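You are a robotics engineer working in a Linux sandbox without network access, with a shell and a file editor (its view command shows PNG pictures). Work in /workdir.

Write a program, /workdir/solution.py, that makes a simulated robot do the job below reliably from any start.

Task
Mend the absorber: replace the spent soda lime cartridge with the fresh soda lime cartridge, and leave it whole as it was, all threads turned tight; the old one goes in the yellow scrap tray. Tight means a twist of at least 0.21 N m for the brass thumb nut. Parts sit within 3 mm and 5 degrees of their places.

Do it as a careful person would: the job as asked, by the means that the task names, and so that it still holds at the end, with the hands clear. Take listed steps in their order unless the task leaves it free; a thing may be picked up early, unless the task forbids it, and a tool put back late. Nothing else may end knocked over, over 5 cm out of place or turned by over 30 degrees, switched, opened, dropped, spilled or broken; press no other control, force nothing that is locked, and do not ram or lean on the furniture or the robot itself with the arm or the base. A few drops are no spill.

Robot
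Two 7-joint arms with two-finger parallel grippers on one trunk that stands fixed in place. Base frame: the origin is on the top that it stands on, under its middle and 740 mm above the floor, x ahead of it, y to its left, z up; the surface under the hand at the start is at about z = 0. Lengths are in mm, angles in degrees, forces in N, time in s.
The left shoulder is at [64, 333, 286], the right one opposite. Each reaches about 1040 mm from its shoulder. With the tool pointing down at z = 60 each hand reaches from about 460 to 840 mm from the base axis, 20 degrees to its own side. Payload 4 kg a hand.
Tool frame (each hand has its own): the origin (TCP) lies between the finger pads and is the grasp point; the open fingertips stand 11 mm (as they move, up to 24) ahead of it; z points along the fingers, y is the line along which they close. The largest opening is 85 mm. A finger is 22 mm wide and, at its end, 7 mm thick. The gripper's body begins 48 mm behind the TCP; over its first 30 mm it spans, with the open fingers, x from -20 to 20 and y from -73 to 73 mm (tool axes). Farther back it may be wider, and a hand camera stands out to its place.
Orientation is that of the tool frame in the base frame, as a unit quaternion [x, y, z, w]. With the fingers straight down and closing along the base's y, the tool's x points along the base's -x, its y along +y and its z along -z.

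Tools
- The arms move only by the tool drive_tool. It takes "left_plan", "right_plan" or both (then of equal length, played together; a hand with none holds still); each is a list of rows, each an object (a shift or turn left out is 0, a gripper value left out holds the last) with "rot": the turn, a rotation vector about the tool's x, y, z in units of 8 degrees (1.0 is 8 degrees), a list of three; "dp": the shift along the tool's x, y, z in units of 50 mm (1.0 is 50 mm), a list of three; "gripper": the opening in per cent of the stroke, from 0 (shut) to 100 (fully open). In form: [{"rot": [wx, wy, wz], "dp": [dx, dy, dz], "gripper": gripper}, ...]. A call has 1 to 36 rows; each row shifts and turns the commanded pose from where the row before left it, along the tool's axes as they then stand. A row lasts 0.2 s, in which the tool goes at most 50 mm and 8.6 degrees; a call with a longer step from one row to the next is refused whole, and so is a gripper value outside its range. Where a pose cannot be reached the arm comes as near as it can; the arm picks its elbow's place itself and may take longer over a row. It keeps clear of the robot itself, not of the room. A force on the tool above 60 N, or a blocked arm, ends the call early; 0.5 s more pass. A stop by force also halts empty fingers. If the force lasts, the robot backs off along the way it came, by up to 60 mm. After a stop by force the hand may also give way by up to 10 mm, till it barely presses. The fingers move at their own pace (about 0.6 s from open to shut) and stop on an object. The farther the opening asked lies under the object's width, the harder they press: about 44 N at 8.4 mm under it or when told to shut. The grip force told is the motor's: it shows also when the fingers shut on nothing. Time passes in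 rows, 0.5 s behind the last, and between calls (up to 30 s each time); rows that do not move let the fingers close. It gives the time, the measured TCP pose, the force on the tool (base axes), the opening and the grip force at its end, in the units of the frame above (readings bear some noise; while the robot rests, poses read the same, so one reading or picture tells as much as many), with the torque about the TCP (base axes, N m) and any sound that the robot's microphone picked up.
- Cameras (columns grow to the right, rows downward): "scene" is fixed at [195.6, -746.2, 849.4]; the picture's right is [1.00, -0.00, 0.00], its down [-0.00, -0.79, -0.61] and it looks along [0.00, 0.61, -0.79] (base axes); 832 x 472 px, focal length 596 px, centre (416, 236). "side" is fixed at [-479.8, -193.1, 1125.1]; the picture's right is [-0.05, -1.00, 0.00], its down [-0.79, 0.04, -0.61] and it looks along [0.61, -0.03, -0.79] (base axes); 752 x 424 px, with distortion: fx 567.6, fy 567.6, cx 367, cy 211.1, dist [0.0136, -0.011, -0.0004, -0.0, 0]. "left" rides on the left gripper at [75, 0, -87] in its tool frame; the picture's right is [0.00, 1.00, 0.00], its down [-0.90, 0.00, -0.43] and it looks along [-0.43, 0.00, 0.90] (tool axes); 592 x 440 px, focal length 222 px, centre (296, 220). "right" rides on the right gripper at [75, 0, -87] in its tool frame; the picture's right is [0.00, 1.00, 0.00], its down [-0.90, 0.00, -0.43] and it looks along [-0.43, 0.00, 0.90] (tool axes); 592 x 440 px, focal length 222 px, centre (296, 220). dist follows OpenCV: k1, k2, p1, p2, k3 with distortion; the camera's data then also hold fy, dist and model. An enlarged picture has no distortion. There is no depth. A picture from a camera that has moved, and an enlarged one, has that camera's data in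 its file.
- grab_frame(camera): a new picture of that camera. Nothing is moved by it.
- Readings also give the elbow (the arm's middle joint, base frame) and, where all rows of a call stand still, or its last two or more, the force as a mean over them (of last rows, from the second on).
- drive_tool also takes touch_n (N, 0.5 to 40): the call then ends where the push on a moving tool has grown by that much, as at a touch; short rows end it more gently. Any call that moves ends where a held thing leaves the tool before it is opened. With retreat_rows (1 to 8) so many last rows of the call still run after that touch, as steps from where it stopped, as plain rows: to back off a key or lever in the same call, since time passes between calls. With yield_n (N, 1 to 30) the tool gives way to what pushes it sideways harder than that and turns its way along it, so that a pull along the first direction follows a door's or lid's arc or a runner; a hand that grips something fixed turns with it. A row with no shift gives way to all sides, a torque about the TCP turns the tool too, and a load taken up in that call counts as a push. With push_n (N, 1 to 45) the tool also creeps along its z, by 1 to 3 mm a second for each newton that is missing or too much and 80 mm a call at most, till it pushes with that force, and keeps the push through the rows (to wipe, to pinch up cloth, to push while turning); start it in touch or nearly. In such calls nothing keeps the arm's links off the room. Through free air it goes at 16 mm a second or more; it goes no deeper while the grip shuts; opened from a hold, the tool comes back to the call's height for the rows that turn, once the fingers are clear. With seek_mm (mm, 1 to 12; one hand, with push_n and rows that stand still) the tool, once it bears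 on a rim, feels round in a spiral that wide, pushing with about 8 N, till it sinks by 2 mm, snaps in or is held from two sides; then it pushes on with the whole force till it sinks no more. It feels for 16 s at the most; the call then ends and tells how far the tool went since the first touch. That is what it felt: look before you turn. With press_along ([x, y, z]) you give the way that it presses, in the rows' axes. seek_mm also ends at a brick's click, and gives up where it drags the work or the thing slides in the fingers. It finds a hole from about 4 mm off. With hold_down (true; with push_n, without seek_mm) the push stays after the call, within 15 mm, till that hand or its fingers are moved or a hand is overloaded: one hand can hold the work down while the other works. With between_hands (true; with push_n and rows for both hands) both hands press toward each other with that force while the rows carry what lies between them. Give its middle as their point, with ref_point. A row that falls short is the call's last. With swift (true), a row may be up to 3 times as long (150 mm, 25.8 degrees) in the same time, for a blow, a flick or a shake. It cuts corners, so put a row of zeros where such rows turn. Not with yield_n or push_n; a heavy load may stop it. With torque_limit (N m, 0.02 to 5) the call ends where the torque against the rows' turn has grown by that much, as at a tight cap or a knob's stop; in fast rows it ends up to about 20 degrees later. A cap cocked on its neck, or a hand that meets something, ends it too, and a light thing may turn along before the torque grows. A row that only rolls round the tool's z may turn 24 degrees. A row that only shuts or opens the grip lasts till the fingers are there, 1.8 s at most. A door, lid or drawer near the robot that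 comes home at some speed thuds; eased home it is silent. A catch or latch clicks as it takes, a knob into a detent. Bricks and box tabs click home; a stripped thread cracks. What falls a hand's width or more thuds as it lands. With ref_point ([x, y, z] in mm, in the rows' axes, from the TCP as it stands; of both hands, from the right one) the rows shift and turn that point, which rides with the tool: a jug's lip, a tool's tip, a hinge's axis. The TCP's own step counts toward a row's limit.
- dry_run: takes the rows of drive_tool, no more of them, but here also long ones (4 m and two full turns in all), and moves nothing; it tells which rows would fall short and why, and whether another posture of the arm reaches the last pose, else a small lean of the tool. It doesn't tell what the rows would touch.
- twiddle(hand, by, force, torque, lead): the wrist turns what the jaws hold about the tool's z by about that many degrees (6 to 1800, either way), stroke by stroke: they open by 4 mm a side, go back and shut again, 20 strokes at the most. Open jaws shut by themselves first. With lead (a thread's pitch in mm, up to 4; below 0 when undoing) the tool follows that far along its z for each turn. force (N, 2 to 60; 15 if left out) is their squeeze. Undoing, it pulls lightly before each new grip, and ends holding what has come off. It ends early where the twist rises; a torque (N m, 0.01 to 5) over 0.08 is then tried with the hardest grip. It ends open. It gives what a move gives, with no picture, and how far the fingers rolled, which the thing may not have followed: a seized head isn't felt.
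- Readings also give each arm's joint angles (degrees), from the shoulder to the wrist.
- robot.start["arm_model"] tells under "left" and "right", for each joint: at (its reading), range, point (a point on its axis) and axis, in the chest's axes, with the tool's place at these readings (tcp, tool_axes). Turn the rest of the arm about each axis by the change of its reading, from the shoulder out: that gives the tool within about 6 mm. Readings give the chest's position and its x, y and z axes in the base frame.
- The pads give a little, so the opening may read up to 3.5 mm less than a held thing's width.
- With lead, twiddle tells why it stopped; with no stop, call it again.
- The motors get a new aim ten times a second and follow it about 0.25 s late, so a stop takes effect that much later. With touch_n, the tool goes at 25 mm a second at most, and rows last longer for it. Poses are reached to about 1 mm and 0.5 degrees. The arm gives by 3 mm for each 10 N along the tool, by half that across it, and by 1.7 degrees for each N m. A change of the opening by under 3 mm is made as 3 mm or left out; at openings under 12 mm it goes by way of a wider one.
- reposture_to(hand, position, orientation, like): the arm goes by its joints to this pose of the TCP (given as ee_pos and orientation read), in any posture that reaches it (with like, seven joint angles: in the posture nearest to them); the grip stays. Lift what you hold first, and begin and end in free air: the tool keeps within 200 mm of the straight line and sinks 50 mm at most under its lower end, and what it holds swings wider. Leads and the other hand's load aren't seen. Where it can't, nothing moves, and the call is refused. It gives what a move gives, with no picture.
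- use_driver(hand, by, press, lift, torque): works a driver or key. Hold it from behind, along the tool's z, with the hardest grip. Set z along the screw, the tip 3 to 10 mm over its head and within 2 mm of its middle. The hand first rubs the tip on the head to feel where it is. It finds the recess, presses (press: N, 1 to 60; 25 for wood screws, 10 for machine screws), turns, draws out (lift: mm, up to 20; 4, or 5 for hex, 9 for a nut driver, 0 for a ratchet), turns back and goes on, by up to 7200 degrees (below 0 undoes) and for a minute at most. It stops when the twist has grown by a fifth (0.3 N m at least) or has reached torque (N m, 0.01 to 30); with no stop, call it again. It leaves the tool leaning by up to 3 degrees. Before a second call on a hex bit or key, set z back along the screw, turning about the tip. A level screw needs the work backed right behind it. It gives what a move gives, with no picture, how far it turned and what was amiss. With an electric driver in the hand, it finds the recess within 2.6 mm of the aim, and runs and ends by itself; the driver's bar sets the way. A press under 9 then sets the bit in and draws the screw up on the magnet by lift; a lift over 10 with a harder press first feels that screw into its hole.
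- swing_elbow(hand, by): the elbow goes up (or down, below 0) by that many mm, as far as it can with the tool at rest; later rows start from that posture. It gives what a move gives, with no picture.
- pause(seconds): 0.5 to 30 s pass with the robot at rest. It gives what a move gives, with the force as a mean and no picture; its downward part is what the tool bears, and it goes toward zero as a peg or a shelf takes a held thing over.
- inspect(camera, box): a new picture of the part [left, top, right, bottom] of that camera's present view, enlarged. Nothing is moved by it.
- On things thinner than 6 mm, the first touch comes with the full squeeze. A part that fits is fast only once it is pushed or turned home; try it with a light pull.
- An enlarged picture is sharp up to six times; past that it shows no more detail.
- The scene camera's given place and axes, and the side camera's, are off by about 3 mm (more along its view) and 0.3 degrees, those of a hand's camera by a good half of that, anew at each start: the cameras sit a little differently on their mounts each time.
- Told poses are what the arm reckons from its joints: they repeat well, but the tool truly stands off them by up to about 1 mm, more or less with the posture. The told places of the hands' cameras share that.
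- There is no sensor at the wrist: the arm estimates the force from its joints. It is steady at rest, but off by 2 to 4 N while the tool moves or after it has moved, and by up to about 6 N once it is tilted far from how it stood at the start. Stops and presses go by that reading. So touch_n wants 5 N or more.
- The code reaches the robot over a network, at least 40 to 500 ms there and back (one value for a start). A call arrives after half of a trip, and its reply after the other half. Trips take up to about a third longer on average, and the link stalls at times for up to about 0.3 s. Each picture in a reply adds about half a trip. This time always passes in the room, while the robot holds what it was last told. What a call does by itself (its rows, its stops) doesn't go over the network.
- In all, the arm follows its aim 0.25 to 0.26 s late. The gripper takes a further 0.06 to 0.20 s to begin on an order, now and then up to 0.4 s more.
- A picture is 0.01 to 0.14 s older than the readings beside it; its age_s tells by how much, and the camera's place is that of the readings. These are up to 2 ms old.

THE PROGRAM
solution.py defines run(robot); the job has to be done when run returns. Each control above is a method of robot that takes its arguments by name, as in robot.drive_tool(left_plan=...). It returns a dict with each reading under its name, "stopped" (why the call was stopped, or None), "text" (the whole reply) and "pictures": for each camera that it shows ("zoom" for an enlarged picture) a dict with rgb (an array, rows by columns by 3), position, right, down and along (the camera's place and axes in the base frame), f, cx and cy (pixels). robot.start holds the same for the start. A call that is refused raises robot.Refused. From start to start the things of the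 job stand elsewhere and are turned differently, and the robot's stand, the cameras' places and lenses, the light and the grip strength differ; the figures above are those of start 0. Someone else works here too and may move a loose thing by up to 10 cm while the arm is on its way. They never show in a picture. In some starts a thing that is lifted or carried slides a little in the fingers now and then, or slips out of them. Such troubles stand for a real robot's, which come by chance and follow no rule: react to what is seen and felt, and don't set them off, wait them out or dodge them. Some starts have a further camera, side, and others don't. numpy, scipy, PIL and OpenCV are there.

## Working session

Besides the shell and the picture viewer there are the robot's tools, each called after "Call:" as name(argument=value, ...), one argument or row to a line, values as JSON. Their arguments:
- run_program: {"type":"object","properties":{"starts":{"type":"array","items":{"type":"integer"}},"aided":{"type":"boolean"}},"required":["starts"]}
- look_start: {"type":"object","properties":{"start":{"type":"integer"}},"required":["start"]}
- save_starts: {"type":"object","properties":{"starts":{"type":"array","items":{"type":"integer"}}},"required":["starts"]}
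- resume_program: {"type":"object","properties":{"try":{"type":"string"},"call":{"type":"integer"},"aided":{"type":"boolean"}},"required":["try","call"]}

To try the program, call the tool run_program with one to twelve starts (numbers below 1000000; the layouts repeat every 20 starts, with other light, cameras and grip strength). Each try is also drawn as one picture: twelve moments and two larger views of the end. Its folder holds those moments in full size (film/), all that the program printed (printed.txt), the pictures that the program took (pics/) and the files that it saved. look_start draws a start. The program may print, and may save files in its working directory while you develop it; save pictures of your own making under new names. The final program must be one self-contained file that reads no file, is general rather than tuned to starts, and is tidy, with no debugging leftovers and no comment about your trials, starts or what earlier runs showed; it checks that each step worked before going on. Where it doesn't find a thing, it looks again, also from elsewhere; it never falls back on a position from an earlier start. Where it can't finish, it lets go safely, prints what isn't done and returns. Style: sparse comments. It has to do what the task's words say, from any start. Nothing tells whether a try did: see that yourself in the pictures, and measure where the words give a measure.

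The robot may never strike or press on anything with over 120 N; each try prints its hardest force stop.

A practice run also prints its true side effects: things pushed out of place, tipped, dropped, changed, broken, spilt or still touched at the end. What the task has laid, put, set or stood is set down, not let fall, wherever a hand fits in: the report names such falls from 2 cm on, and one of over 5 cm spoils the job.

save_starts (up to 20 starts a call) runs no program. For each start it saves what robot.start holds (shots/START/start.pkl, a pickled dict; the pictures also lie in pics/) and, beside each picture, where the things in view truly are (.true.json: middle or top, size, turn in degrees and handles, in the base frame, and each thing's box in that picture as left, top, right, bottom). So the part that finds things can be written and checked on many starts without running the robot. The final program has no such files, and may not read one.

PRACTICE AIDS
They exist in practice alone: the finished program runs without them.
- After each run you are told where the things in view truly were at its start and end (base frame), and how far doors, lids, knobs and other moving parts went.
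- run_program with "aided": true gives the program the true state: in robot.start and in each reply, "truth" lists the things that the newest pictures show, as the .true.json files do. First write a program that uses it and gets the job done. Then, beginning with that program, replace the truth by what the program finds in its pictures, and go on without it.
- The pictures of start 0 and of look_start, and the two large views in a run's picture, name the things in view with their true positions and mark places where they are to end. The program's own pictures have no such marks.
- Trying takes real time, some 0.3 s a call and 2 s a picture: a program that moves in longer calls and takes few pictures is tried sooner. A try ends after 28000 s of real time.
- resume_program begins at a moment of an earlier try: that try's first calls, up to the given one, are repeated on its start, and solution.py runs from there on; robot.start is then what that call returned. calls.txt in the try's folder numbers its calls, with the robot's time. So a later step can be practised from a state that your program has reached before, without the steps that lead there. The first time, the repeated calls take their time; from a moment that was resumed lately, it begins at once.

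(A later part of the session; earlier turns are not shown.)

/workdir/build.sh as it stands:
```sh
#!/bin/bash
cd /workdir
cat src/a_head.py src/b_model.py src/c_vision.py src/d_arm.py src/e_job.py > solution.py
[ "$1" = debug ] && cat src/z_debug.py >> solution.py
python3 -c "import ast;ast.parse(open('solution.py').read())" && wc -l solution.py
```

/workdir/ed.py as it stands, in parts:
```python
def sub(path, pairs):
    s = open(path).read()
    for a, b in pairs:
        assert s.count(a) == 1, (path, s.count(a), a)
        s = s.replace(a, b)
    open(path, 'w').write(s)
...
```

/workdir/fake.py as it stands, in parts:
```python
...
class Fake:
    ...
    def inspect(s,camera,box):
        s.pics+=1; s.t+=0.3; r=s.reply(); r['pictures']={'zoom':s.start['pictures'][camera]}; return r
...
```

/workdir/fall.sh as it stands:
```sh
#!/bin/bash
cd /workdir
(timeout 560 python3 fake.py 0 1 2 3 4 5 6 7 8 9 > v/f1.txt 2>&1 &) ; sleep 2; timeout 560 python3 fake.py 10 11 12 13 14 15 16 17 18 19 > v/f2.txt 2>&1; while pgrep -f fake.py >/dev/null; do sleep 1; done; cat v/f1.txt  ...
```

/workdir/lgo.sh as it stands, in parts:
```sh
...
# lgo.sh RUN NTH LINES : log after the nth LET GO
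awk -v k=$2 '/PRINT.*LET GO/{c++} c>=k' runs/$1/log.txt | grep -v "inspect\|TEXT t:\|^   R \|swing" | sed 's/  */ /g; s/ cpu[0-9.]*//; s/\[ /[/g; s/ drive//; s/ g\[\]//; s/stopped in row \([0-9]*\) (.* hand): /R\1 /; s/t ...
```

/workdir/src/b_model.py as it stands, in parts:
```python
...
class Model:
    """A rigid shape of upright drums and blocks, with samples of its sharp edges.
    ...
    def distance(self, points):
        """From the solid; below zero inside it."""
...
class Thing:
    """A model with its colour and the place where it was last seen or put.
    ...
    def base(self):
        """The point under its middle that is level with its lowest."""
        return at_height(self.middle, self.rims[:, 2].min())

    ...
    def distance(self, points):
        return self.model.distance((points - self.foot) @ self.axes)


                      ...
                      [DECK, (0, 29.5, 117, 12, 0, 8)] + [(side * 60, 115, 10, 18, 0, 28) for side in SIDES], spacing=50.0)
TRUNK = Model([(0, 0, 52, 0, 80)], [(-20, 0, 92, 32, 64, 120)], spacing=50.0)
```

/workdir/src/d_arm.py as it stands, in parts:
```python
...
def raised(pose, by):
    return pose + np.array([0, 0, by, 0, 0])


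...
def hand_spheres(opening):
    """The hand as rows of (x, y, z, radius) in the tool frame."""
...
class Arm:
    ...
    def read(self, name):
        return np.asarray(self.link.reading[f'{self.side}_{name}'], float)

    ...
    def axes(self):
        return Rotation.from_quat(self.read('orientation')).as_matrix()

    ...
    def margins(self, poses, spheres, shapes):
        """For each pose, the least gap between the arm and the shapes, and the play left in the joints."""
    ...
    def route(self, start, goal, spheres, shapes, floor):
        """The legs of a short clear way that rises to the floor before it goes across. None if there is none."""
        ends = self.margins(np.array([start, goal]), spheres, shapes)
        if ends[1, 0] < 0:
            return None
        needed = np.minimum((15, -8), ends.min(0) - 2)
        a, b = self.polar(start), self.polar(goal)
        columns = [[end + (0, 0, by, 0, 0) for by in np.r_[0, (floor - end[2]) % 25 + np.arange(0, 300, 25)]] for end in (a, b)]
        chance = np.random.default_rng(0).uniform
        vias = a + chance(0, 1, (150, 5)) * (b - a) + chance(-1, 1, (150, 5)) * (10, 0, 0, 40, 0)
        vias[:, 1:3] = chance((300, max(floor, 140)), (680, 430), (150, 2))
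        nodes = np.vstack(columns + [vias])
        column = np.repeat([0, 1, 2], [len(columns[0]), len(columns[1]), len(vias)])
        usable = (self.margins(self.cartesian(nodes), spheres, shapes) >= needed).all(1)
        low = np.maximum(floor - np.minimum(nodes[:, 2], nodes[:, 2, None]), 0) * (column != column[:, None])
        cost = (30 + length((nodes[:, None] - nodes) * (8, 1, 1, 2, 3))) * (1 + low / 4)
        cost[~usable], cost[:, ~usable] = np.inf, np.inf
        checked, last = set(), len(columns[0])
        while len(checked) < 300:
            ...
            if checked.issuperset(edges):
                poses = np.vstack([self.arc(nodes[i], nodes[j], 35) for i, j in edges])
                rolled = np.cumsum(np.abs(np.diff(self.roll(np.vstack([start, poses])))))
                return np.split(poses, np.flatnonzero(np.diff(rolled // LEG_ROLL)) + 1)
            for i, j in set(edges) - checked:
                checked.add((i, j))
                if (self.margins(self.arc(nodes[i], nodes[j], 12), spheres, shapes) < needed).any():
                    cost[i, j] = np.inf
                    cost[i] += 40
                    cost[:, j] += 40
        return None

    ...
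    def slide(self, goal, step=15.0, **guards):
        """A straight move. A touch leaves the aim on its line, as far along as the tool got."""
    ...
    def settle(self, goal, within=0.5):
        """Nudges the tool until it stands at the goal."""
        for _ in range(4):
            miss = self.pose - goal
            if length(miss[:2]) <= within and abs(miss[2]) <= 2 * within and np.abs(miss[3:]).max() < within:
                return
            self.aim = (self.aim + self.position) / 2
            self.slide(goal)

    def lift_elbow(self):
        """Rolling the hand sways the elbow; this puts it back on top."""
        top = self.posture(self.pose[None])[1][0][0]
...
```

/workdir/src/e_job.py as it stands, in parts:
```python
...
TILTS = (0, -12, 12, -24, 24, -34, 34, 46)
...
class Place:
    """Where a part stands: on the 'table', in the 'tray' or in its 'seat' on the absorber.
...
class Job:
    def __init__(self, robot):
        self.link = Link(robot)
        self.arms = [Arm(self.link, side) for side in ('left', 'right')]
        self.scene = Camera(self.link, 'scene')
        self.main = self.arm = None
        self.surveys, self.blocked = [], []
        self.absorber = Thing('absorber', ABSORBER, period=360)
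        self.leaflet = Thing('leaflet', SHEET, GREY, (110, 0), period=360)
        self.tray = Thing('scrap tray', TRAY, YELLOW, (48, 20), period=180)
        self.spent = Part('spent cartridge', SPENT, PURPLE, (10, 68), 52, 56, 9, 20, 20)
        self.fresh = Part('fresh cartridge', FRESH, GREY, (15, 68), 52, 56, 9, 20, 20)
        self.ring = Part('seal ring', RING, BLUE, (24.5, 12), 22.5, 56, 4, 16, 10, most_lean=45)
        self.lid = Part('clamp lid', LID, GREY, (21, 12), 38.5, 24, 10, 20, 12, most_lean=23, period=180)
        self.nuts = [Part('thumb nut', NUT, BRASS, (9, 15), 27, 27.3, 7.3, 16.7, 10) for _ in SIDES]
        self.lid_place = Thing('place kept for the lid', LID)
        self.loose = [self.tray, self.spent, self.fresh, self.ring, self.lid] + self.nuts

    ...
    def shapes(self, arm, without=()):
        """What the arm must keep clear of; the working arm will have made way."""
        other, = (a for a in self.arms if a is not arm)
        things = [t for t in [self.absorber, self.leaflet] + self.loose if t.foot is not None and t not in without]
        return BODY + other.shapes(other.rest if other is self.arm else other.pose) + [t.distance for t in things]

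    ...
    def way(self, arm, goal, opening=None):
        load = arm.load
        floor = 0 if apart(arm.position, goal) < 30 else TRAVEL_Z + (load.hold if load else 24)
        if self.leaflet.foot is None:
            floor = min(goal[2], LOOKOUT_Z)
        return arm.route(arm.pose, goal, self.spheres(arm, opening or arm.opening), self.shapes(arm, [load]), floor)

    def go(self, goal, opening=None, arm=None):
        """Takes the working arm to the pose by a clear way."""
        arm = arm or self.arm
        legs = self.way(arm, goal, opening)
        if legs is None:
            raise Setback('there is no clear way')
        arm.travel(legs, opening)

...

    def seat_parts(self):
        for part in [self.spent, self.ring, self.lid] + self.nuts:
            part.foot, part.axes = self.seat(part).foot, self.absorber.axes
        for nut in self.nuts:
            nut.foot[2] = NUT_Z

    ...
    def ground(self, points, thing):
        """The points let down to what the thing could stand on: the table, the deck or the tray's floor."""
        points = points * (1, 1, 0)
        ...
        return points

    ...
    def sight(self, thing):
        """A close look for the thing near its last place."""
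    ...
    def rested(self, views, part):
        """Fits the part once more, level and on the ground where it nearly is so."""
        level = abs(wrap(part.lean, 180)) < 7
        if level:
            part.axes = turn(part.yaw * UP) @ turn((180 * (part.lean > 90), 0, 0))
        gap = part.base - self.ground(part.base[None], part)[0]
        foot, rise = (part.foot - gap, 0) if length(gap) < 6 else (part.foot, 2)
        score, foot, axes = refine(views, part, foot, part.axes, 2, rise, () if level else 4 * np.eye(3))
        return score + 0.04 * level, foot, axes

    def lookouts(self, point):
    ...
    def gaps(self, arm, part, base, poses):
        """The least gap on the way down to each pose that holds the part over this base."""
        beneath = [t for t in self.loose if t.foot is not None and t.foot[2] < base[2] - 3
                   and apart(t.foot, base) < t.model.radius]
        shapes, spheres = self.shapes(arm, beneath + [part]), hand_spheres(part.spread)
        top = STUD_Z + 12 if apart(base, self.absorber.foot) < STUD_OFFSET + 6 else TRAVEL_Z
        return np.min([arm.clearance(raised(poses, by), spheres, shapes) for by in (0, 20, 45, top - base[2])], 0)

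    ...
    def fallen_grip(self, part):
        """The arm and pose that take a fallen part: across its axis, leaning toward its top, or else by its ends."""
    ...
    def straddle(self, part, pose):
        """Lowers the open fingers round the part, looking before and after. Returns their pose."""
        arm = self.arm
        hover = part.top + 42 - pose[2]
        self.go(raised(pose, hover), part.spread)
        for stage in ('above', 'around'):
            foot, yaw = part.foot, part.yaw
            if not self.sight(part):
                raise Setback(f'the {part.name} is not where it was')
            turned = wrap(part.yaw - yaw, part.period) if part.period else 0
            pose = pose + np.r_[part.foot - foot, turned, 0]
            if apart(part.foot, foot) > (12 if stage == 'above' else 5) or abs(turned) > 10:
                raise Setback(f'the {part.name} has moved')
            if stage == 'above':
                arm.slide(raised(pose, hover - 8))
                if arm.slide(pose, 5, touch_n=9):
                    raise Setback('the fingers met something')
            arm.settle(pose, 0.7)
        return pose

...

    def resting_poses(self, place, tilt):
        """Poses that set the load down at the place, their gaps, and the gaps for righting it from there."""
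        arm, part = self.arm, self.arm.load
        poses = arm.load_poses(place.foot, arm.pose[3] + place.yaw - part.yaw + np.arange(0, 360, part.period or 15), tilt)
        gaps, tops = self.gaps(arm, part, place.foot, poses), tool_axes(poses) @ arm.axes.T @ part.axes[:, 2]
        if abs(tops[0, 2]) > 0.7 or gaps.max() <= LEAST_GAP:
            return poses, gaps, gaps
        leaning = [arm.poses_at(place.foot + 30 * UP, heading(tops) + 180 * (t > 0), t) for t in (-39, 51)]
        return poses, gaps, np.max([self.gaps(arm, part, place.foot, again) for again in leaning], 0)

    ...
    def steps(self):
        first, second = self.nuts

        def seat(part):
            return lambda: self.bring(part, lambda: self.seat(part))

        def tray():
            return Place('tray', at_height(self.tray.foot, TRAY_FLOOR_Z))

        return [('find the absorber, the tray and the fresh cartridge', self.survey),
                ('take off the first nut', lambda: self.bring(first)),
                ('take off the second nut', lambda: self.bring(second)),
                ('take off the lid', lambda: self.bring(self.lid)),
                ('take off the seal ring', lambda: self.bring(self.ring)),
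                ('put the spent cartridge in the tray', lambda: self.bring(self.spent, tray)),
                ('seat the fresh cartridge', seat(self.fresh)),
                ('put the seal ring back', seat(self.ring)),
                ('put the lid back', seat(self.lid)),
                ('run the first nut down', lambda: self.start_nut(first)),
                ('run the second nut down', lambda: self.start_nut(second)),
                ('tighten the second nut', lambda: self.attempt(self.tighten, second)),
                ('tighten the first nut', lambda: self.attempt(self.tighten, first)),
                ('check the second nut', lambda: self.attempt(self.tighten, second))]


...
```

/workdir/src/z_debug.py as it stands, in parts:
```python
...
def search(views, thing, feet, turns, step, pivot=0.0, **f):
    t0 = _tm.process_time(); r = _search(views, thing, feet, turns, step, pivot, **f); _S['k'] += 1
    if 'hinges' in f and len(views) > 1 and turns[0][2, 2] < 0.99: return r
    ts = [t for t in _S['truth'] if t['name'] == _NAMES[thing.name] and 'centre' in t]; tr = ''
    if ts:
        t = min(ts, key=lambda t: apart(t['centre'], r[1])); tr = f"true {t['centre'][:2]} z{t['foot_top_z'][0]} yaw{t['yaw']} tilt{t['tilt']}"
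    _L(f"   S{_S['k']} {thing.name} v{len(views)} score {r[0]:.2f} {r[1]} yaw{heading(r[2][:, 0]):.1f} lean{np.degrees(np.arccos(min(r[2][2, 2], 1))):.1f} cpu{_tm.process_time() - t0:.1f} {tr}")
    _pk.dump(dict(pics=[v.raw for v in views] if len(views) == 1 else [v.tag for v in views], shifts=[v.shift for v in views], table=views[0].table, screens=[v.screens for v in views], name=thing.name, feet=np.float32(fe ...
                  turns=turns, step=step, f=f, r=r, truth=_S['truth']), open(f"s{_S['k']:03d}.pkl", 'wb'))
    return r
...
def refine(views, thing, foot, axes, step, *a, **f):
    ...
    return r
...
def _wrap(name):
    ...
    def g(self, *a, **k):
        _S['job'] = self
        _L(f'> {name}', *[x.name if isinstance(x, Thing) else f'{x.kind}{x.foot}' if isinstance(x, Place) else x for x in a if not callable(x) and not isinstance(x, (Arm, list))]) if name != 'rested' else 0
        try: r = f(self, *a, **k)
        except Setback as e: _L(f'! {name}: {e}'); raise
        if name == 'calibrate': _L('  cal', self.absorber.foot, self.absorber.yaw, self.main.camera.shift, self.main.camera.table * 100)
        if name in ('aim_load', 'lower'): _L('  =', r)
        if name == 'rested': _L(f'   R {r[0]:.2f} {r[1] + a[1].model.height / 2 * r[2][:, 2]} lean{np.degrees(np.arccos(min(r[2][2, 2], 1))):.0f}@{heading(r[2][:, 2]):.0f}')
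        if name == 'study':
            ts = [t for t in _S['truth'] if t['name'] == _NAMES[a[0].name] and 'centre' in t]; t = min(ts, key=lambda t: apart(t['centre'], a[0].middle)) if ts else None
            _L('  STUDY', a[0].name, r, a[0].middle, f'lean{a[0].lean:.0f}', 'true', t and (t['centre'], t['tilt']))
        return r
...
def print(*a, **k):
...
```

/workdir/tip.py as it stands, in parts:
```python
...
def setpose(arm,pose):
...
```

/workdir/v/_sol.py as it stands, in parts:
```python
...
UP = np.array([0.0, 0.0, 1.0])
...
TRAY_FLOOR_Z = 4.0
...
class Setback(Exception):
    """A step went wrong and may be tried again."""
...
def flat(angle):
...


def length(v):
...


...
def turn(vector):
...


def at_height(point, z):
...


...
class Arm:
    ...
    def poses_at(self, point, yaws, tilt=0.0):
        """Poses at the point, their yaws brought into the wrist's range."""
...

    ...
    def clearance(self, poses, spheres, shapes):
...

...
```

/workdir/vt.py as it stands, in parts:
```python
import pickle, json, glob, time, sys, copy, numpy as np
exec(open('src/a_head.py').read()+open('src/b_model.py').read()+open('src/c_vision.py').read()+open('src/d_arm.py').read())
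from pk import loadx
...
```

```bash
cd /workdir && awk '/take off the seal ring/{c=1} c' runs/014_start17/log.txt | grep -v "inspect\|^   R \|swing" | sed 's/  */ /g; s/ cpu[0-9.]*//; s/\[ /[/g; s/ drive//; s/ g\[\]//; s/stopped in row \([0-9]*\) (.* hand): /R\1 /; s/the force on the tool changed.*/touch/; s/ lean0.0//; s/ yaw0.0//; s/ Mz[-0-9.]*//; s/ cartridge//g;' | sed -n 10,62p | cut -c1-170; cat tip.py
```

```text
#148 t370 r n11 {'touch_n': 9} -> [264.2 -183.5 77.6 75.1 -11.9] w76.4 F[1.1 -0.1 1.4] q3 4 
#149 t371 r n1 -> [264.2 -183.5 78.0 75.1 -11.8] w76.4 F[1.0 -0.2 1.3] q3 4 
#150 t371 r n1 -> [263.2 -182.7 79.2 75.1 -11.8] w76.4 F[1.7 -0.8 1.1] q3 4 
 S22 spent v1 score 0.80 [263.5 -183.8 26.7] true [263.0, -180.0] z30.0 yaw-90.0 tilt0
#152 t372 r n1 -> [262.5 -183.6 79.0 75.2 -12.3] w76.4 F[1.4 -0.3 0.0] q3 4 
#153 t373 r n1 -> [263.8 -184.1 79.0 75.2 -12.3] w76.4 F[1.4 0.0 0.7] q3 4 
#154 t375 r n1 g[47] -> [262.9 -184.2 79.2 75.2 -12.1] w56.0 F[-1.5 1.7 4.2] q3 4 
#155 t377 r n9 {'touch_n': 35} -> [262.1 -184.6 119.2 75.2 -12.0] w56.0 F[2.4 1.4 -1.2] q3 3 
#156 t379 r n6 -> [261.9 -184.7 196.6 75.2 -12.0] w56.0 F[1.5 -0.8 -0.6] q3 2 
#157 t382 r n9 -> [279.1 -235.4 160.6 26.6 2.9] w55.2 F[19.6 14.6 20.6] q3 11 
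PRINT spent: the arm fell short
> recover spent
#158 t384 r n8 {'touch_n': 30} -> [265.7 -243.0 186.7 27.5 -0.1] w55.2 F[1.9 0.3 -1.7] q3 10 
> put tray[270.4 -428.5 4.0] [270.0 -427.8 56.5 -14.5 -12.1]
#159 t388 r n9 -> [268.9 -428.1 101.1 -14.8 -12.1] w55.2 F[0.4 0.3 -0.6] q3 33 
 S23 scrap tray v1 score 0.57 [267.2 -428.4 0.0] yaw65.8 true [269.0, -432.0] z0.0 yaw-113.0 tilt0
> aim_load tray[267.2 -428.4 4.0]
 H0 0.02 off [0.7 -0.1 -0.2]
 S24 spent v1 score 0.00 [260.0 -426.1 32.5] yaw-90.0 lean0.1 true [283.0, -432.0] z44.0 yaw-179.0 tilt63
 S25 spent v1 score 0.50 [276.8 -430.4 32.1] yaw-91.1 lean23.4 true [283.0, -432.0] z44.0 yaw-179.0 tilt63
 = [233.1 -419.4 64.1 -14.8 11.3]
#163 t391 r n4 -> [250.3 -423.0 105.1 -14.8 0.2] w55.2 F[1.2 -0.9 -1.1] q3 18 
> lower [233.1 -419.4 64.1 -14.8 11.3] 0.0
#164 t392 r n9 {'touch_n': 9} -> [250.1 -423.0 104.1 -14.8 0.8] w55.2 F[2.0 0.5 -0.2] q3 5 
#165 t393 r n3 -> [250.3 -423.1 103.6 -14.8 0.8] w55.2 F[0.8 -0.1 -0.6] q3 -3 
#166 t394 r n3 -> [250.0 -423.1 103.4 -14.7 1.3] w55.2 F[0.7 0.5 0.2] q3 -15 
#167 t395 r n3 -> [249.9 -423.0 102.5 -14.7 1.3] w55.2 F[0.8 -0.3 -0.6] q3 -24 
#168 t396 r n3 -> [249.7 -423.1 102.0 -14.8 1.8] w55.2 F[1.1 1.1 -1.0] q3 -34 
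#169 t398 r n36 {'touch_n': 6} -> [251.0 -423.9 98.0 -14.5 2.1] w55.2 F[0.4 -0.1 -1.0] q3 -86 
#170 t399 r n1 {'touch_n': 6} -> [250.8 -424.0 98.1 -14.6 2.2] w55.2 F[1.3 0.8 -1.3] q3 -86 
#171 t401 r n4 -> [273.2 -430.2 135.2 -14.6 -6.7] w55.2 F[1.3 -0.4 -1.9] q3 -88 
 = 71.0978117813936
! put: the spent does not go down
PRINT spent: the spent does not go down
> recover spent
#172 t403 r n10 {'touch_n': 30} -> [301.7 -437.3 167.3 -14.7 -15.6] w55.2 F[1.7 0.1 -1.6] q3 -84 
> put table[461.2 91.0 0.0] [444.5 60.0 60.1 61.8 11.3]
#174 t413 r n21 -> [442.9 60.8 84.6 61.9 11.4] w55.2 F[1.5 1.0 -0.7] q3 -37 
> aim_load table[461.2 91.0 0.0]
 H0 0.39 off [-0.7 -0.6 -0.2]
 S26 spent v1 score 0.47 [455.9 84.9 13.6] yaw-13.2 lean0.2 true [452.0, 77.0] z32.0 yaw-108.0 tilt39
 S27 spent v1 score 0.56 [456.4 85.2 7.8] yaw-13.3 lean5.0 true [452.0, 77.0] z32.0 yaw-108.0 tilt39
 = [451.2 72.4 79.5 61.9 6.4]
#177 t416 r n2 -> [450.8 72.3 103.6 62.0 6.4] w55.2 F[0.7 1.8 -1.5] q3 -16 
> lower [451.2 72.4 79.5 61.9 6.4] 0.0
#178 t418 r n5 {'touch_n': 9} -> [451.3 72.6 82.9 61.9 6.5] w55.2 F[1.3 0.3 -1.2] q3 -15 
#179 t420 r n9 {'touch_n': 6} -> [451.2 72.3 73.0 61.9 6.5] w55.2 F[0.4 0.5 -0.9] q3 -15 
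#180 t421 r n1 -> [451.2 72.3 73.1 61.9 6.5] w55.2 F[0.5 0.6 -0.8] q3 -15 
! lower: nothing bears the part
! put: nothing bears the part
PRINT spent: nothing bears the part
> recover spent
#181 t422 r n4 {'touch_n': 30} -> [450.9 72.3 92.2 61.9 6.5] w55.2 F[0.5 -0.5 -0.8] q3 -16 
"""Kinematic check: parts fallen at random places; how many relays right them?"""
from fake import *
import fake, collections
tot=collections.Counter()
def setpose(arm,pose):
    r=arm.link.reading; r[arm.side+'_ee_pos']=pose[:3].copy(); r[arm.side+'_orientation']=Rotation.from_matrix(tool_axes(pose)).as_quat()
    q=np.array(r[arm.side+'_joint angles'],float); q[6]=arm.roll(pose)*arm.roll_sign; r[arm.side+'_joint angles']=q
def analyse(i,n=2):
    rng=np.random.default_rng(i); bring=Job.bring; out=[]
    def b(self,part,target=None):
        if target and part is not self.lid and part is not self.ring:
            foot,axes,reading,arm0=part.foot.copy(),part.axes.copy(),dict(self.link.reading),self.arm
            for lean in [90]*n+[180]*(part in self.nuts):
                while True:
                    far=self.tray.foot if part is self.spent else foot; p=at_height(self.absorber.foot+rng.uniform(0.3,1)*(far-self.absorber.foot)+rng.normal(0,45,3),0)
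                    part.axes=turn(lean*flat(rng.uniform(0,360))); part.foot=p; part.foot=part.foot+p-part.base
                    if min(s(part.rims).min() for s in self.shapes(self.main,[part])+self.main.shapes(self.main.rest)[:1])>8: break
                log=[]; t0=time.process_time()
                try:
                    while part.fallen:
                        if len(log)>4: raise Trouble('loop')
                        arm,pose=self.fallen_grip(part)
                        if arm is not self.arm: setpose(self.arm,self.arm.rest); self.arm=arm
                        setpose(arm,pose); arm.take_up(part); setpose(arm,raised(pose,25)); part.foot=part.foot+25*UP; self.link.reading[arm.side+'_gripper_width']=part.width
                        try: place,put=self.put_plan(target() if part is self.spent else None)
                        finally: arm.load=None
                        part.axes=tool_axes(put)@arm.axes.T@part.axes; setpose(arm,raised(put,40)); l=part.lean
                        log.append(f'{arm.side[0]}{part.width:.0f}:{pose[4]:.0f}>{put[4]:.0f}={l:.0f}')
                        if place.kind=='tray': break
                        h=heading(part.axes[:,2]); part.axes=turn(90*round(l/90)*flat(h+90)); part.foot=part.foot+place.foot-part.base
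                    tot[part.name[:3],lean,len(log)]+=1
                except Trouble as e:
                    names=['trunk','mast','head','base','o','u','f','h']+[t.name[:7] for t in [self.absorber,self.leaflet]+self.loose if t is not part]
                    g=[s(part.rims).min() for s in self.shapes(self.main,[part])]; j=int(np.argmin(g))
                    tot[part.name[:3],lean,'fail']+=1; log.append(f'FAIL {str(e)[-14:]} {names[j]}{g[j]:.0f}')
                if len(log)>1+(lean==180) or 'FAIL' in log[-1]: out.append(f'{part.name[:3]}{lean} {p[:2]} '+' '.join(log)+f' cpu{time.process_time()-t0:.0f}')
                self.link.reading=dict(reading); self.arm=arm0
            part.foot,part.axes,part.width=foot,axes,part.girth
        return bring(self,part,target)
    Job.bring=b
    import io,contextlib
    try:
        with contextlib.redirect_stdout(io.StringIO()): fake.go(i)
    finally: Job.bring=bring
    for o in out: print(i,o,flush=True)
for i in map(int,sys.argv[1:]): analyse(i)
print(sorted(tot.items(),key=str))
```

```bash
cd /workdir && for s in 5 9 1 14 27; do echo "== $s"; grep -h "  cal\|STUDY\|leaflet v" runs/014_start$s/log.txt | sed 's/  */ /g' | cut -c1-150; grep -h "scrap tray v" runs/014_start$s/log.txt | tail -1| sed 's/  */ /g'; grep -h "^> put" runs/014_start$s/log.txt | sed 's/  */ /g' | cut -c1-40 | tr '\n' ' '; echo; done; cat tip2.py
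```

```text
== 5
 cal [ 208.1 -118.3 0.0] -44.94831664705267 [-0.9 1.5 1.1] [ 9.7 26.1]
 S2 leaflet v4 score 0.72 [398.1 45.3 132.5] yaw-36.2 lean60.0 cpu1.9 true [408.0, 58.0] z0.0 yaw-36.0 tilt0
 STUDY spent cartridge True [ 315.4 -338.8 31.5] lean91 true ([315.0, -340.0, 32.0], 90)
 S3 scrap tray v4 score 0.79 [ 289.4 -339.8 0.0] yaw98.6 lean0.0 cpu1.3 true [290.0, -341.0] z0.0 yaw-81.0 tilt0
> put table[ 172.1 -244.3 0.0] [ 172.1 - > put table[ 316.1 -226.3 0.0] [ 316.1 - > put table[ 406.1 -208.3 0.0] [ 406.1 - > put table[ 190.1 -334.3 0.0] [ 190.1 - 
== 9
 cal [ 243.2 -153.3 0.0] -45.05402945736623 [ 0.2 -0.0 -0.1] [ 4.3 21.2]
 S2 leaflet v4 score 0.40 [442.2 57.2 132.5] yaw-37.4 lean60.0 cpu1.6 true [447.0, 72.0] z0.0 yaw-44.0 tilt0
 STUDY spent cartridge True [ 404.3 -360.2 31.5] lean91 true ([403.0, -360.0, 32.0], 90)
 S3 scrap tray v4 score 0.67 [ 412.6 -349.2 0.0] yaw141.8 lean0.0 cpu0.9 true [414.0, -355.0] z0.0 yaw-38.0 tilt0
> put table[ 189.2 -261.3 0.0] [ 189.2 - > put table[ 423.2 -189.3 0.0] [ 423.2 - > put table[ 81.2 -153.3 0.0] [ 81.2 -15 > put table[ 243.2 -333.3 0.0] [ 243.2 - 
== 1
 cal [170.8 -82.7 0.0] -45.12517340334588 [-1.0 1.1 -0.3] [ 5.6 28.3]
 S2 leaflet v4 score 0.55 [436.1 19.9 132.5] yaw-63.1 lean60.0 cpu1.6 true [449.0, 35.0] z0.0 yaw-63.0 tilt0
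 STUDY spent cartridge True [ 301.4 -145.1 27.9] lean91 true ([302.0, -146.0, 28.0], 90)
 STUDY spent cartridge True [ 376.2 -224.3 31.6] lean91 true ([378.0, -224.0, 32.0], 90)
 STUDY fresh cartridge True [166.3 -86.1 28.1] lean180 true ([155.0, 197.0, 28.0], 90)
 S38 scrap tray v1 score 0.91 [ 376.2 -222.9 0.0] yaw129.9 lean0.0 cpu0.3 true [377.0, -224.0] z0.0 yaw-50.0 tilt0
> put table[ 224.8 -244.7 0.0] [ 224.8 - > put table[ 278.8 -298.7 0.0] [ 278.8 - > put table[ 98.8 -190.7 0.0] [ 98.8 -19 > put table[ 206.8 -334.7 0.0] [ 206.8 - > put tray[ 372.2 -222.7 4.0] [ 372.9 -2 
== 14
 cal [171.5 -83.2 0.0] -44.88623838599699 [ 0.6 -1.4 -2.4] [11.8 35.1]
 S2 leaflet v4 score 0.71 [399.4 40.4 132.5] yaw-44.4 lean60.0 cpu1.7 true [414.0, 55.0] z0.0 yaw-44.0 tilt0
 STUDY spent cartridge True [ 276.5 -190.1 28.3] lean91 true ([276.0, -190.0, 28.0], 90)
 STUDY spent cartridge True [ 318.2 -304.9 32.1] lean91 true ([318.0, -305.0, 32.0], 90)
 STUDY fresh cartridge True [ 90.0 -36.1 58.0] lean90 true ([90.0, -36.0, 58.0], 90)
 S37 scrap tray v1 score 0.92 [ 317.0 -302.2 0.0] yaw144.9 lean0.0 cpu0.2 true [317.0, -301.0] z0.0 yaw-35.0 tilt0
> put table[ 333.5 -173.2 0.0] [ 333.5 - > put table[ 225.5 -227.2 0.0] [ 225.5 - > put table[ 99.5 -191.2 0.0] [ 99.5 -19 > put table[ 423.5 -209.2 0.0] [ 423.5 - > put tray[ 316.4 -300.4 4.0] [ 316.5 -3 
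== 27
 cal [ 261.9 -178.9 0.0] -89.88517617102977 [-0.2 0.1 -1.8] [ 7.2 25.2]
 S2 leaflet v4 score 0.77 [510.9 -50.2 132.5] yaw-90.0 lean60.0 cpu1.6 true [531.0, -51.0] z0.0 yaw-90.0 tilt0
 STUDY spent cartridge True [ 233.1 -302.4 34.0] lean0 true ([234.0, -304.0, 34.0], 0)
 STUDY fresh cartridge True [ 262.0 -177.5 27.0] lean0 true ([290.0, 106.0, 28.0], 90)
 S45 scrap tray v1 score 0.88 [ 209.6 -427.8 0.0] yaw110.1 lean0.0 cpu0.3 true [210.0, -429.0] z0.0 yaw-70.0 tilt0
> put table[297.9 37.1 0.0] [297.9 37.1  > put table[351.9 -16.9 0.0] [351.9 -16. > put table[ 135.9 -160.9 0.0] [ 135.9 - > put table[351.9 91.1 0.0] [351.9 91.1  > put table[153.9 19.1 0.0] [153.9 19.1  > put table[ 45.9 -196.9 0.0] [ 45.9 -19 > put tray[ 212.9 -426.4 4.0] [ 212.9 -4 
import sys
src=open('tip.py').read().replace("for i in map(int,sys.argv[1:]): analyse(i)\nprint(sorted(tot.items(),key=str))\n","")
exec(src)
rp=Job.resting_poses; way=Job.way; pp=Job.put_plan; fg=Job.fallen_grip; st={}
def rp2(self,place,tilt):
    r=rp(self,place,tilt); a=st.setdefault(round(tilt),[0,-999,-999]); a[0]+=int(r[1].max()>1); a[1]=max(a[1],round(r[1].max())); a[2]=max(a[2],round(np.minimum(r[1],r[2]).max())); return r
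def way2(self,arm,goal,*a):
    r=way(self,arm,goal,*a)
    if r is None: st['noway']=st.get('noway',0)+1
    return r
def pp2(self,*a):
    st.clear(); r=pp(self,*a); print('  put',st,r[1],'rad',round(apart(r[1],self.arm.shoulder)),file=sys.stderr); return r
def fg2(self,part):
    st.clear(); r=fg(self,part); print(part.name[:3],part.base,'h',round(heading(part.axes[:,2])),'lean',round(part.lean),r[0].side,part.width,r[1],'right',round(righting_tilt(tool_axes(r[1]),part.axes[:,2])),st,file=sys.stderr); return r
Job.resting_poses=rp2; Job.way=way2; Job.put_plan=pp2; Job.fallen_grip=fg2
analyse(int(sys.argv[1]))
```

```bash
cd /workdir && cat ed.py && python3 - <<'E'
from ed import *
sub('src/b_model.py',[("TRUNK = Model(","NEXT_BENCH = Model(blocks=[(0, 745, 800, 300, 0, 280)], spacing=500.0)\nTRUNK = Model(")])
sub('src/e_job.py',[
("        self.leaflet = Thing('leaflet'","        self.next_bench = Thing('next bench and what stands on it', NEXT_BENCH)\n        self.leaflet = Thing('leaflet'"),
("        things = [t for t in [self.absorber, self.leaflet] + self.loose if t.foot is not None and t not in without]\n",
 "        things = [self.absorber, self.leaflet, self.next_bench] + self.loose\n        things = [t for t in things if t.foot is not None and t not in without]\n"),
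("    def seat_parts(self):\n","    def seat_parts(self):\n        self.next_bench.foot, self.next_bench.axes = self.absorber.foot, self.absorber.axes\n"),
("""        score, foot, axes = refine(views, part, foot, part.axes, 2, rise, () if level else 4 * np.eye(3))
        return score + 0.04 * level, foot, axes
""","""        score, part.foot, part.axes = refine(views, part, foot, part.axes, 2, rise, () if level else 4 * np.eye(3))
        sunk = np.mean((self.ground(part.rims, part) - part.rims)[:, 2] > 5) > 0.1
        return 0 if sunk else score + 0.04 * level, part.foot, part.axes
"""),
("t.foot[2] < base[2] - 3\n","t.foot[2] < base[2] - 2\n"),
("            if not self.sight(part):\n                raise Setback(f'the {part.name} is not where it was')",
 "            if stage == 'around' and part.fallen:\n                break\n            if not self.sight(part):\n                raise Setback(f'the {part.name} is not where it was')"),
("    def resting_poses(self",'''    def discard(self):
        """Puts the spent cartridge in the tray; fallen into it out of reach, it may stay there."""
        try:
            self.bring(self.spent, lambda: Place('tray', at_height(self.tray.foot, TRAY_FLOOR_Z)))
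        except Trouble:
            if self.arm.load or self.tray.distance(self.spent.base + 10 * UP) > -10:
                raise
            print('The spent cartridge fell into the tray and could not be set down anew.')

    def resting_poses(self'''),
("""        def tray():
            return Place('tray', at_height(self.tray.foot, TRAY_FLOOR_Z))

""",""),
("lambda: self.bring(self.spent, tray)","self.discard"),
])
sub('src/d_arm.py',[("""            self.aim = (self.aim + self.position) / 2
            self.slide(goal)
""","""            self.aim = (self.aim + self.position) / 2
            self.slide(goal)
        if length(self.position - goal[:3]) > 5:
            raise Setback('the arm fell short')
""")])
sub('src/z_debug.py',[("np.arccos(min(r[2][2, 2], 1))):.1f","np.arccos(np.clip(r[2][2, 2], -1, 1))):.1f"),("np.arccos(min(r[2][2, 2], 1))):.0f","np.arccos(np.clip(r[2][2, 2], -1, 1))):.0f")])
E
cat > t33.py <<'E'
import sys
src=open('tip.py').read().split('def analyse')[0]; exec(src)
bring=Job.bring
class Done(BaseException): pass
def b(self,part,target=None):
    if part is self.spent:
        part.axes=turn(90*flat(105.5+90)); part.foot=np.array([538.8,-171.9,28])-34*part.axes[:,2]
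        for st in ([538.2,-172.1,157.9,33.7,20.2],[538.7,-172.1,157.6,-126.4,19.9]):
            setpose(self.main,np.array(st)); self.arm=self.main
            arm,pose=self.fallen_grip(part); print(arm.side,pose,part.width)
            print('rest',self.way(self.main,self.main.rest) is not None)
            setpose(self.main,self.main.rest)
            for h in (50,63,70): print(h,self.way(arm,raised(pose,h),part.spread) is not None,arm.margins(raised(pose,h)[None],hand_spheres(part.spread),self.shapes(arm)))
        raise Done
    return bring(self,part,target)
Job.bring=b
try: fake.go(13)
except Done: pass
E
python3 t33.py
```

```text
def sub(path, pairs):
    s = open(path).read()
    for a, b in pairs:
        assert s.count(a) == 1, (path, s.count(a), a)
        s = s.replace(a, b)
    open(path, 'w').write(s)
def method(path, name, new):
    """Replaces a method of a class (up to the next method or section comment)."""
    import re
    s = open(path).read()
    a = s.index(f'    def {name}(')
    m = re.compile(r'\n\n(    def |    @|    # [A-Z]|\ndef |\nclass )').search(s, a)
    open(path, 'w').write(s[:a] + new.strip('\n') + s[m.start():])
left [ 539. -172.   33. -164.    0.] 68.0
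rest False
50 False [[20. 10.]]
63 False [[25.  8.]]
70 False [[25.  7.]]
left [ 539. -172.   33. -164.    0.] 68.0
rest True
50 False [[20. 10.]]
63 False [[25.  8.]]
70 False [[25.  7.]]
```

```bash
cd /workdir && cat > troute.py <<'E'
import sys,inspect,textwrap
exec(open('tip.py').read().split('def analyse')[0])
bring=Job.bring
class Done(BaseException): pass
base=textwrap.dedent(inspect.getsource(Arm.route))
def variant(*pairs):
    s=base
    for a,b in pairs: assert a in s,a; s=s.replace(a,b)
    d=dict(S.__dict__); exec(s,d); return d['route']
V=eval(open('variants.txt').read())
res={k:[0,0,0] for k in V}
def b(self,part,target=None):
    if part is self.spent:
        arm=self.main; self.arm=arm; rng=np.random.default_rng(1); n=0; sh=self.shapes(arm); sp=hand_spheres(76); P=[]
        while len(P)<14:
            p=self.absorber.foot+rng.uniform(-400,400,3)*(1,1,0); p[2]=rng.uniform(80,160)
            pose=arm.poses_at(p,[rng.uniform(0,360)],rng.choice(TILTS))
            if p[0]>-30 and arm.clearance(pose,sp,sh)[0]>8 and arm.clearance(raised(pose,25),sp,sh)[0]>8: P.append(pose[0])
        for i,p in enumerate(P):
            for q in (arm.rest,P[i-1]):
                for k,f in V.items():
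                    t0=time.process_time(); r=f(arm,p,q,sp,sh,109); res[k][0]+=r is None; res[k][1]+=time.process_time()-t0
                    if r is not None: res[k][2]+=sum(map(len,r))
        raise Done
    return bring(self,part,target)
Job.bring=b
for i in map(int,sys.argv[1:]):
    try: fake.go(i)
    except Done: pass
print({k:np.round(v) for k,v in res.items()})
E
cat > variants.txt <<'E'
dict(now=variant(), pen150=variant(('+= 40','+= 150')), pen400=variant(('+= 40','+= 400')),
 ends=variant(('+= 40','+= 150'),('chance(0, 1, (150, 5))','chance(-0.25, 1.25, (150, 5)).clip(0, 1)')))
E
(python3 troute.py 13 10 > v/r1.txt &) ; python3 troute.py 17 11; sleep 20; cat v/r1.txt
```

```text
{'now': array([   0.,   10., 1680.]), 'pen150': array([   0.,    9., 1688.]), 'pen400': array([   0.,    9., 1697.]), 'ends': array([   0.,    9., 1679.])}
```

```bash
cd /workdir && sleep 15; cat v/r1.txt; python3 - <<'E'
s=open('t33.py').read()
s=s.replace("            arm,pose=self.fallen_grip(part)","""            import inspect,textwrap
            base=textwrap.dedent(inspect.getsource(Arm.route))
            def variant(*pairs):
                s=base.replace('    return None\\n','    print("   none",len(checked) if "checked" in dir() else ends); return None\\n') if 0 else base
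                for a,b in pairs: assert a in s,a; s=s.replace(a,b)
                d=dict(S.__dict__); exec(s,d); return d['route']
            m=self.main; sh=self.shapes(m); print(m.margins(np.array([m.pose,m.rest]),hand_spheres(76),sh))
            print({k:[f(m,a,b,hand_spheres(76),sh,109) is not None for a,b in ((m.pose,m.rest),(m.rest,m.pose))] for k,f in eval(open('variants.txt').read()).items()}); continue
            arm,pose=self.fallen_grip(part)""")
exec(s)
E
```

```text
[[ 36.  10.]
 [103.  31.]]
{'now': [False, True], 'pen150': [False, True], 'pen400': [False, True], 'ends': [True, True]}
[[ 29.   9.]
 [103.  31.]]
{'now': [True, True], 'pen150': [True, True], 'pen400': [True, True], 'ends': [True, True]}
```

```bash
cd /workdir && sleep 10; cat v/r1.txt; pgrep -fa troute; python3 - <<'E'
from ed import *
sub('src/d_arm.py',[("""                    cost[i] += 40
                    cost[:, j] += 40""","""                    cost[i] += 100
                    cost[:, j] += 100"""),
("        vias = a + chance(0, 1, (150, 5)) * (b - a) + chance(-1, 1, (150, 5)) * (10, 0, 0, 40, 0)\n",
 "        vias = a + chance(-0.25, 1.25, (150, 5)).clip(0, 1) * (b - a) + chance(-1, 1, (150, 5)) * (10, 0, 0, 40, 0)\n")])
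E
./fall.sh
```

```text
{'now': array([   0.,   28., 1798.]), 'pen150': array([   0.,   26., 1803.]), 'pen400': array([   0.,   27., 1816.]), 'ends': array([   0.,   23., 1778.])}
0 ok t 875 cpu 14 calls 329 pics 63 sw 8 worst (36, 'base', 'left', 'take off the lid') q [ 68.  60. 121.  95. 147.]
    thumL>ta-140 -38 thumL>ta140 89 clamL>ta 89 -115 sealL>ta140 -38 spenL>trt12 fresL>set-12   h100
1 ok t 879 cpu 14 calls 328 pics 63 sw 7 worst (50, 'up', 'left', 'put the lid back') q [ 68.  48. 135.  98. 166.]
    thumL>ta153 -76 thumL>ta229 -76 clamL>ta 25 -127 sealL>ta 204 -153 spenL>tr fresL>set-12   h100
2 ok t 879 cpu 15 calls 328 pics 63 sw 4 worst (60, 'base', 'left', 'seat the fresh car') q [ 67.  57. 121. 105. 140.]
    thumL>ta-162 90 thumL>ta -90 -108 clamL>ta-180 -36 sealL>ta-252 72 spenL>trt12 fresL>se   h100
3 ok t 917 cpu 13 calls 344 pics 63 sw 14 worst (42, 'up', 'left', 'run the second nut') q [ 61.  42. 121.  99. 155.]
    thumL>ta-13 165 thumL>ta165 -89 clamL>ta191 140 sealL>ta 51 178 spenL>tr fresL>set12   h100
4 ok t 897 cpu 15 calls 336 pics 63 sw 5 worst (50, 'up', 'left', 'take off the lid') q [ 61.  55. 138.  96. 159.]
    thumL>ta140 -89 thumL>ta153 102 clamL>ta -25 -127 sealL>ta -0 178 spenR>tr fresL>set-12   h100
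5 ok t 881 cpu 15 calls 330 pics 63 sw 7 worst (49, 'base', 'left', 'take off the first') q [ 70.  49. 112. 102. 136.]
    thumL>ta 64 -115 thumL>ta153 0 clamL>ta191 89 sealL>ta267 165 spenL>trt12 fresL>se   h100
6 ok t 869 cpu 14 calls 327 pics 63 sw 3 worst (39, 'base', 'left', 'seat the fresh car') q [ 66.  43. 116.  99. 155.]
    thumL>ta-115 -115 thumL>ta153 102 clamL>ta 115 -115 sealL>ta-153 -25 spenL>trt12 fresL>se   h100
7 ok t 911 cpu 17 calls 347 pics 67 sw 10 worst (91, 'base', 'left', 'put the spent cart') q [ 67.  48. 134.  98. 147.]
    thumL>ta-180 54 thumL>ta-252 54 clamL>ta -18 -126 sealL>ta-180 126 spenL>ta-234 -18 spenL>trt24 fresL>se   h100
8 ok t 924 cpu 16 calls 344 pics 63 sw 14 worst (48, 'base', 'left', 'run the second nut') q [ 61.  57. 135.  97. 151.]
    thumL>ta-162 72 thumL>ta162 -18 clamL>ta 18 -126 sealL>ta-360 216 spenR>trt-12 fresL>set-12   h100
9 ok t 904 cpu 17 calls 335 pics 63 sw 9 worst (55, 'base', 'left', 'run the first nut ') q [ 69.  55. 135. 100. 144.]
    thumL>ta 38 -115 thumL>ta153 102 clamL>ta-115 -115 sealL>ta 127 -127 spenR>trt-12 fresL>se   h100
10 ok t 897 cpu 14 calls 332 pics 63 sw 3 worst (23, 'base', 'left', 'put the seal ring ') q [ 71.  49. 138. 100. 137.]
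    thumL>ta 64 -115 thumL>ta-153 102 clamL>ta-153 -76 sealL>ta 0 -102 spenR>trt-12 fresL>se   h100
11 ok t 924 cpu 15 calls 341 pics 63 sw 12 worst (56, 'base', 'right', 'seat the fresh car') q [ 67.  63. 138.  96. 156.]
    thumR>ta -51 -102 thumR>ta165 64 clamR>ta 140 -115 sealR>ta140 165 spenL>tr fresR>set-12  thumR>se thumR>se h100
12 ok t 897 cpu 14 calls 335 pics 63 sw 14 worst (65, 'base', 'left', 'put the spent cart') q [ 66.  58. 137. 103. 148.]
    thumL>ta-162 90 thumL>ta-216 144 clamL>ta 18 -126 sealL>ta-126 162 spenL>tr fresL>set-12   h100
13 ok t 962 cpu 17 calls 363 pics 67 sw 7 worst (40, 'up', 'left', 'seat the fresh car') q [ 69.  47. 138. 105. 142.]
    h80 thumL>ta-153 127 thumL>ta115 165 clamL>ta178 76 sealL>ta216 242 spenL>ta216 344 spenR>trt-12 fresL>set-12  thumL>se h80 thumL>se h80 h100
14 ok t 878 cpu 15 calls 329 pics 63 sw 5 worst (54, 'base', 'left', 'put the lid back') q [ 65.  61. 137.  98. 149.]
    thumL>ta178 51 thumL>ta140 -64 clamL>ta 25 -127 sealL>ta255 76 spenL>tr fresL>set-12   h100
15 ok t 875 cpu 14 calls 329 pics 63 sw 6 worst (49, 'up', 'left', 'take off the lid') q [ 69.  40. 132.  99. 156.]
    thumL>ta153 -51 thumL>ta 204 -102 clamL>ta 25 -127 sealL>ta255 -51 spenL>tr fresL>set-12   h100
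16 ok t 887 cpu 15 calls 333 pics 63 sw 11 worst (49, 'up', 'left', 'put the lid back') q [ 65.  43. 136.  95. 154.]
    thumL>ta165 115 thumL>ta -0 178 clamL>ta 25 -127 sealL>ta 204 -127 spenL>tr fresL>set-12   h100
17 ok t 903 cpu 17 calls 335 pics 63 sw 7 worst (92, 'up', 'left', 'put the lid back') q [ 55.  61. 135. 105. 148.]
    thumL>ta-180 36 thumL>ta-162 108 clamL>ta -18 -126 sealL>ta-252 90 spenR>trt-12 fresL>se   h100
18 ok t 909 cpu 17 calls 337 pics 63 sw 10 worst (55, 'base', 'left', 'take off the first') q [ 67.  67. 135. 103. 143.]
    thumL>ta 38 -115 thumL>ta 115 -115 clamL>ta-115 -115 sealL>ta165 89 spenR>trt-12 fresL>set-12   h100
19 ok t 914 cpu 18 calls 336 pics 63 sw 10 worst (71, 'up', 'right', 'take off the seal ') q [ 64.  67. 138.  92. 155.]
    thumR>ta -64 -115 thumR>ta165 64 clamR>ta 140 -115 sealR>ta178 -25 spenL>tr fresR>se  thumR>se thumR>se h100
```

```bash
cd /workdir && ./build.sh debug && grep -c "LET GO" solution.py
```

```text
1651 solution.py
0
```

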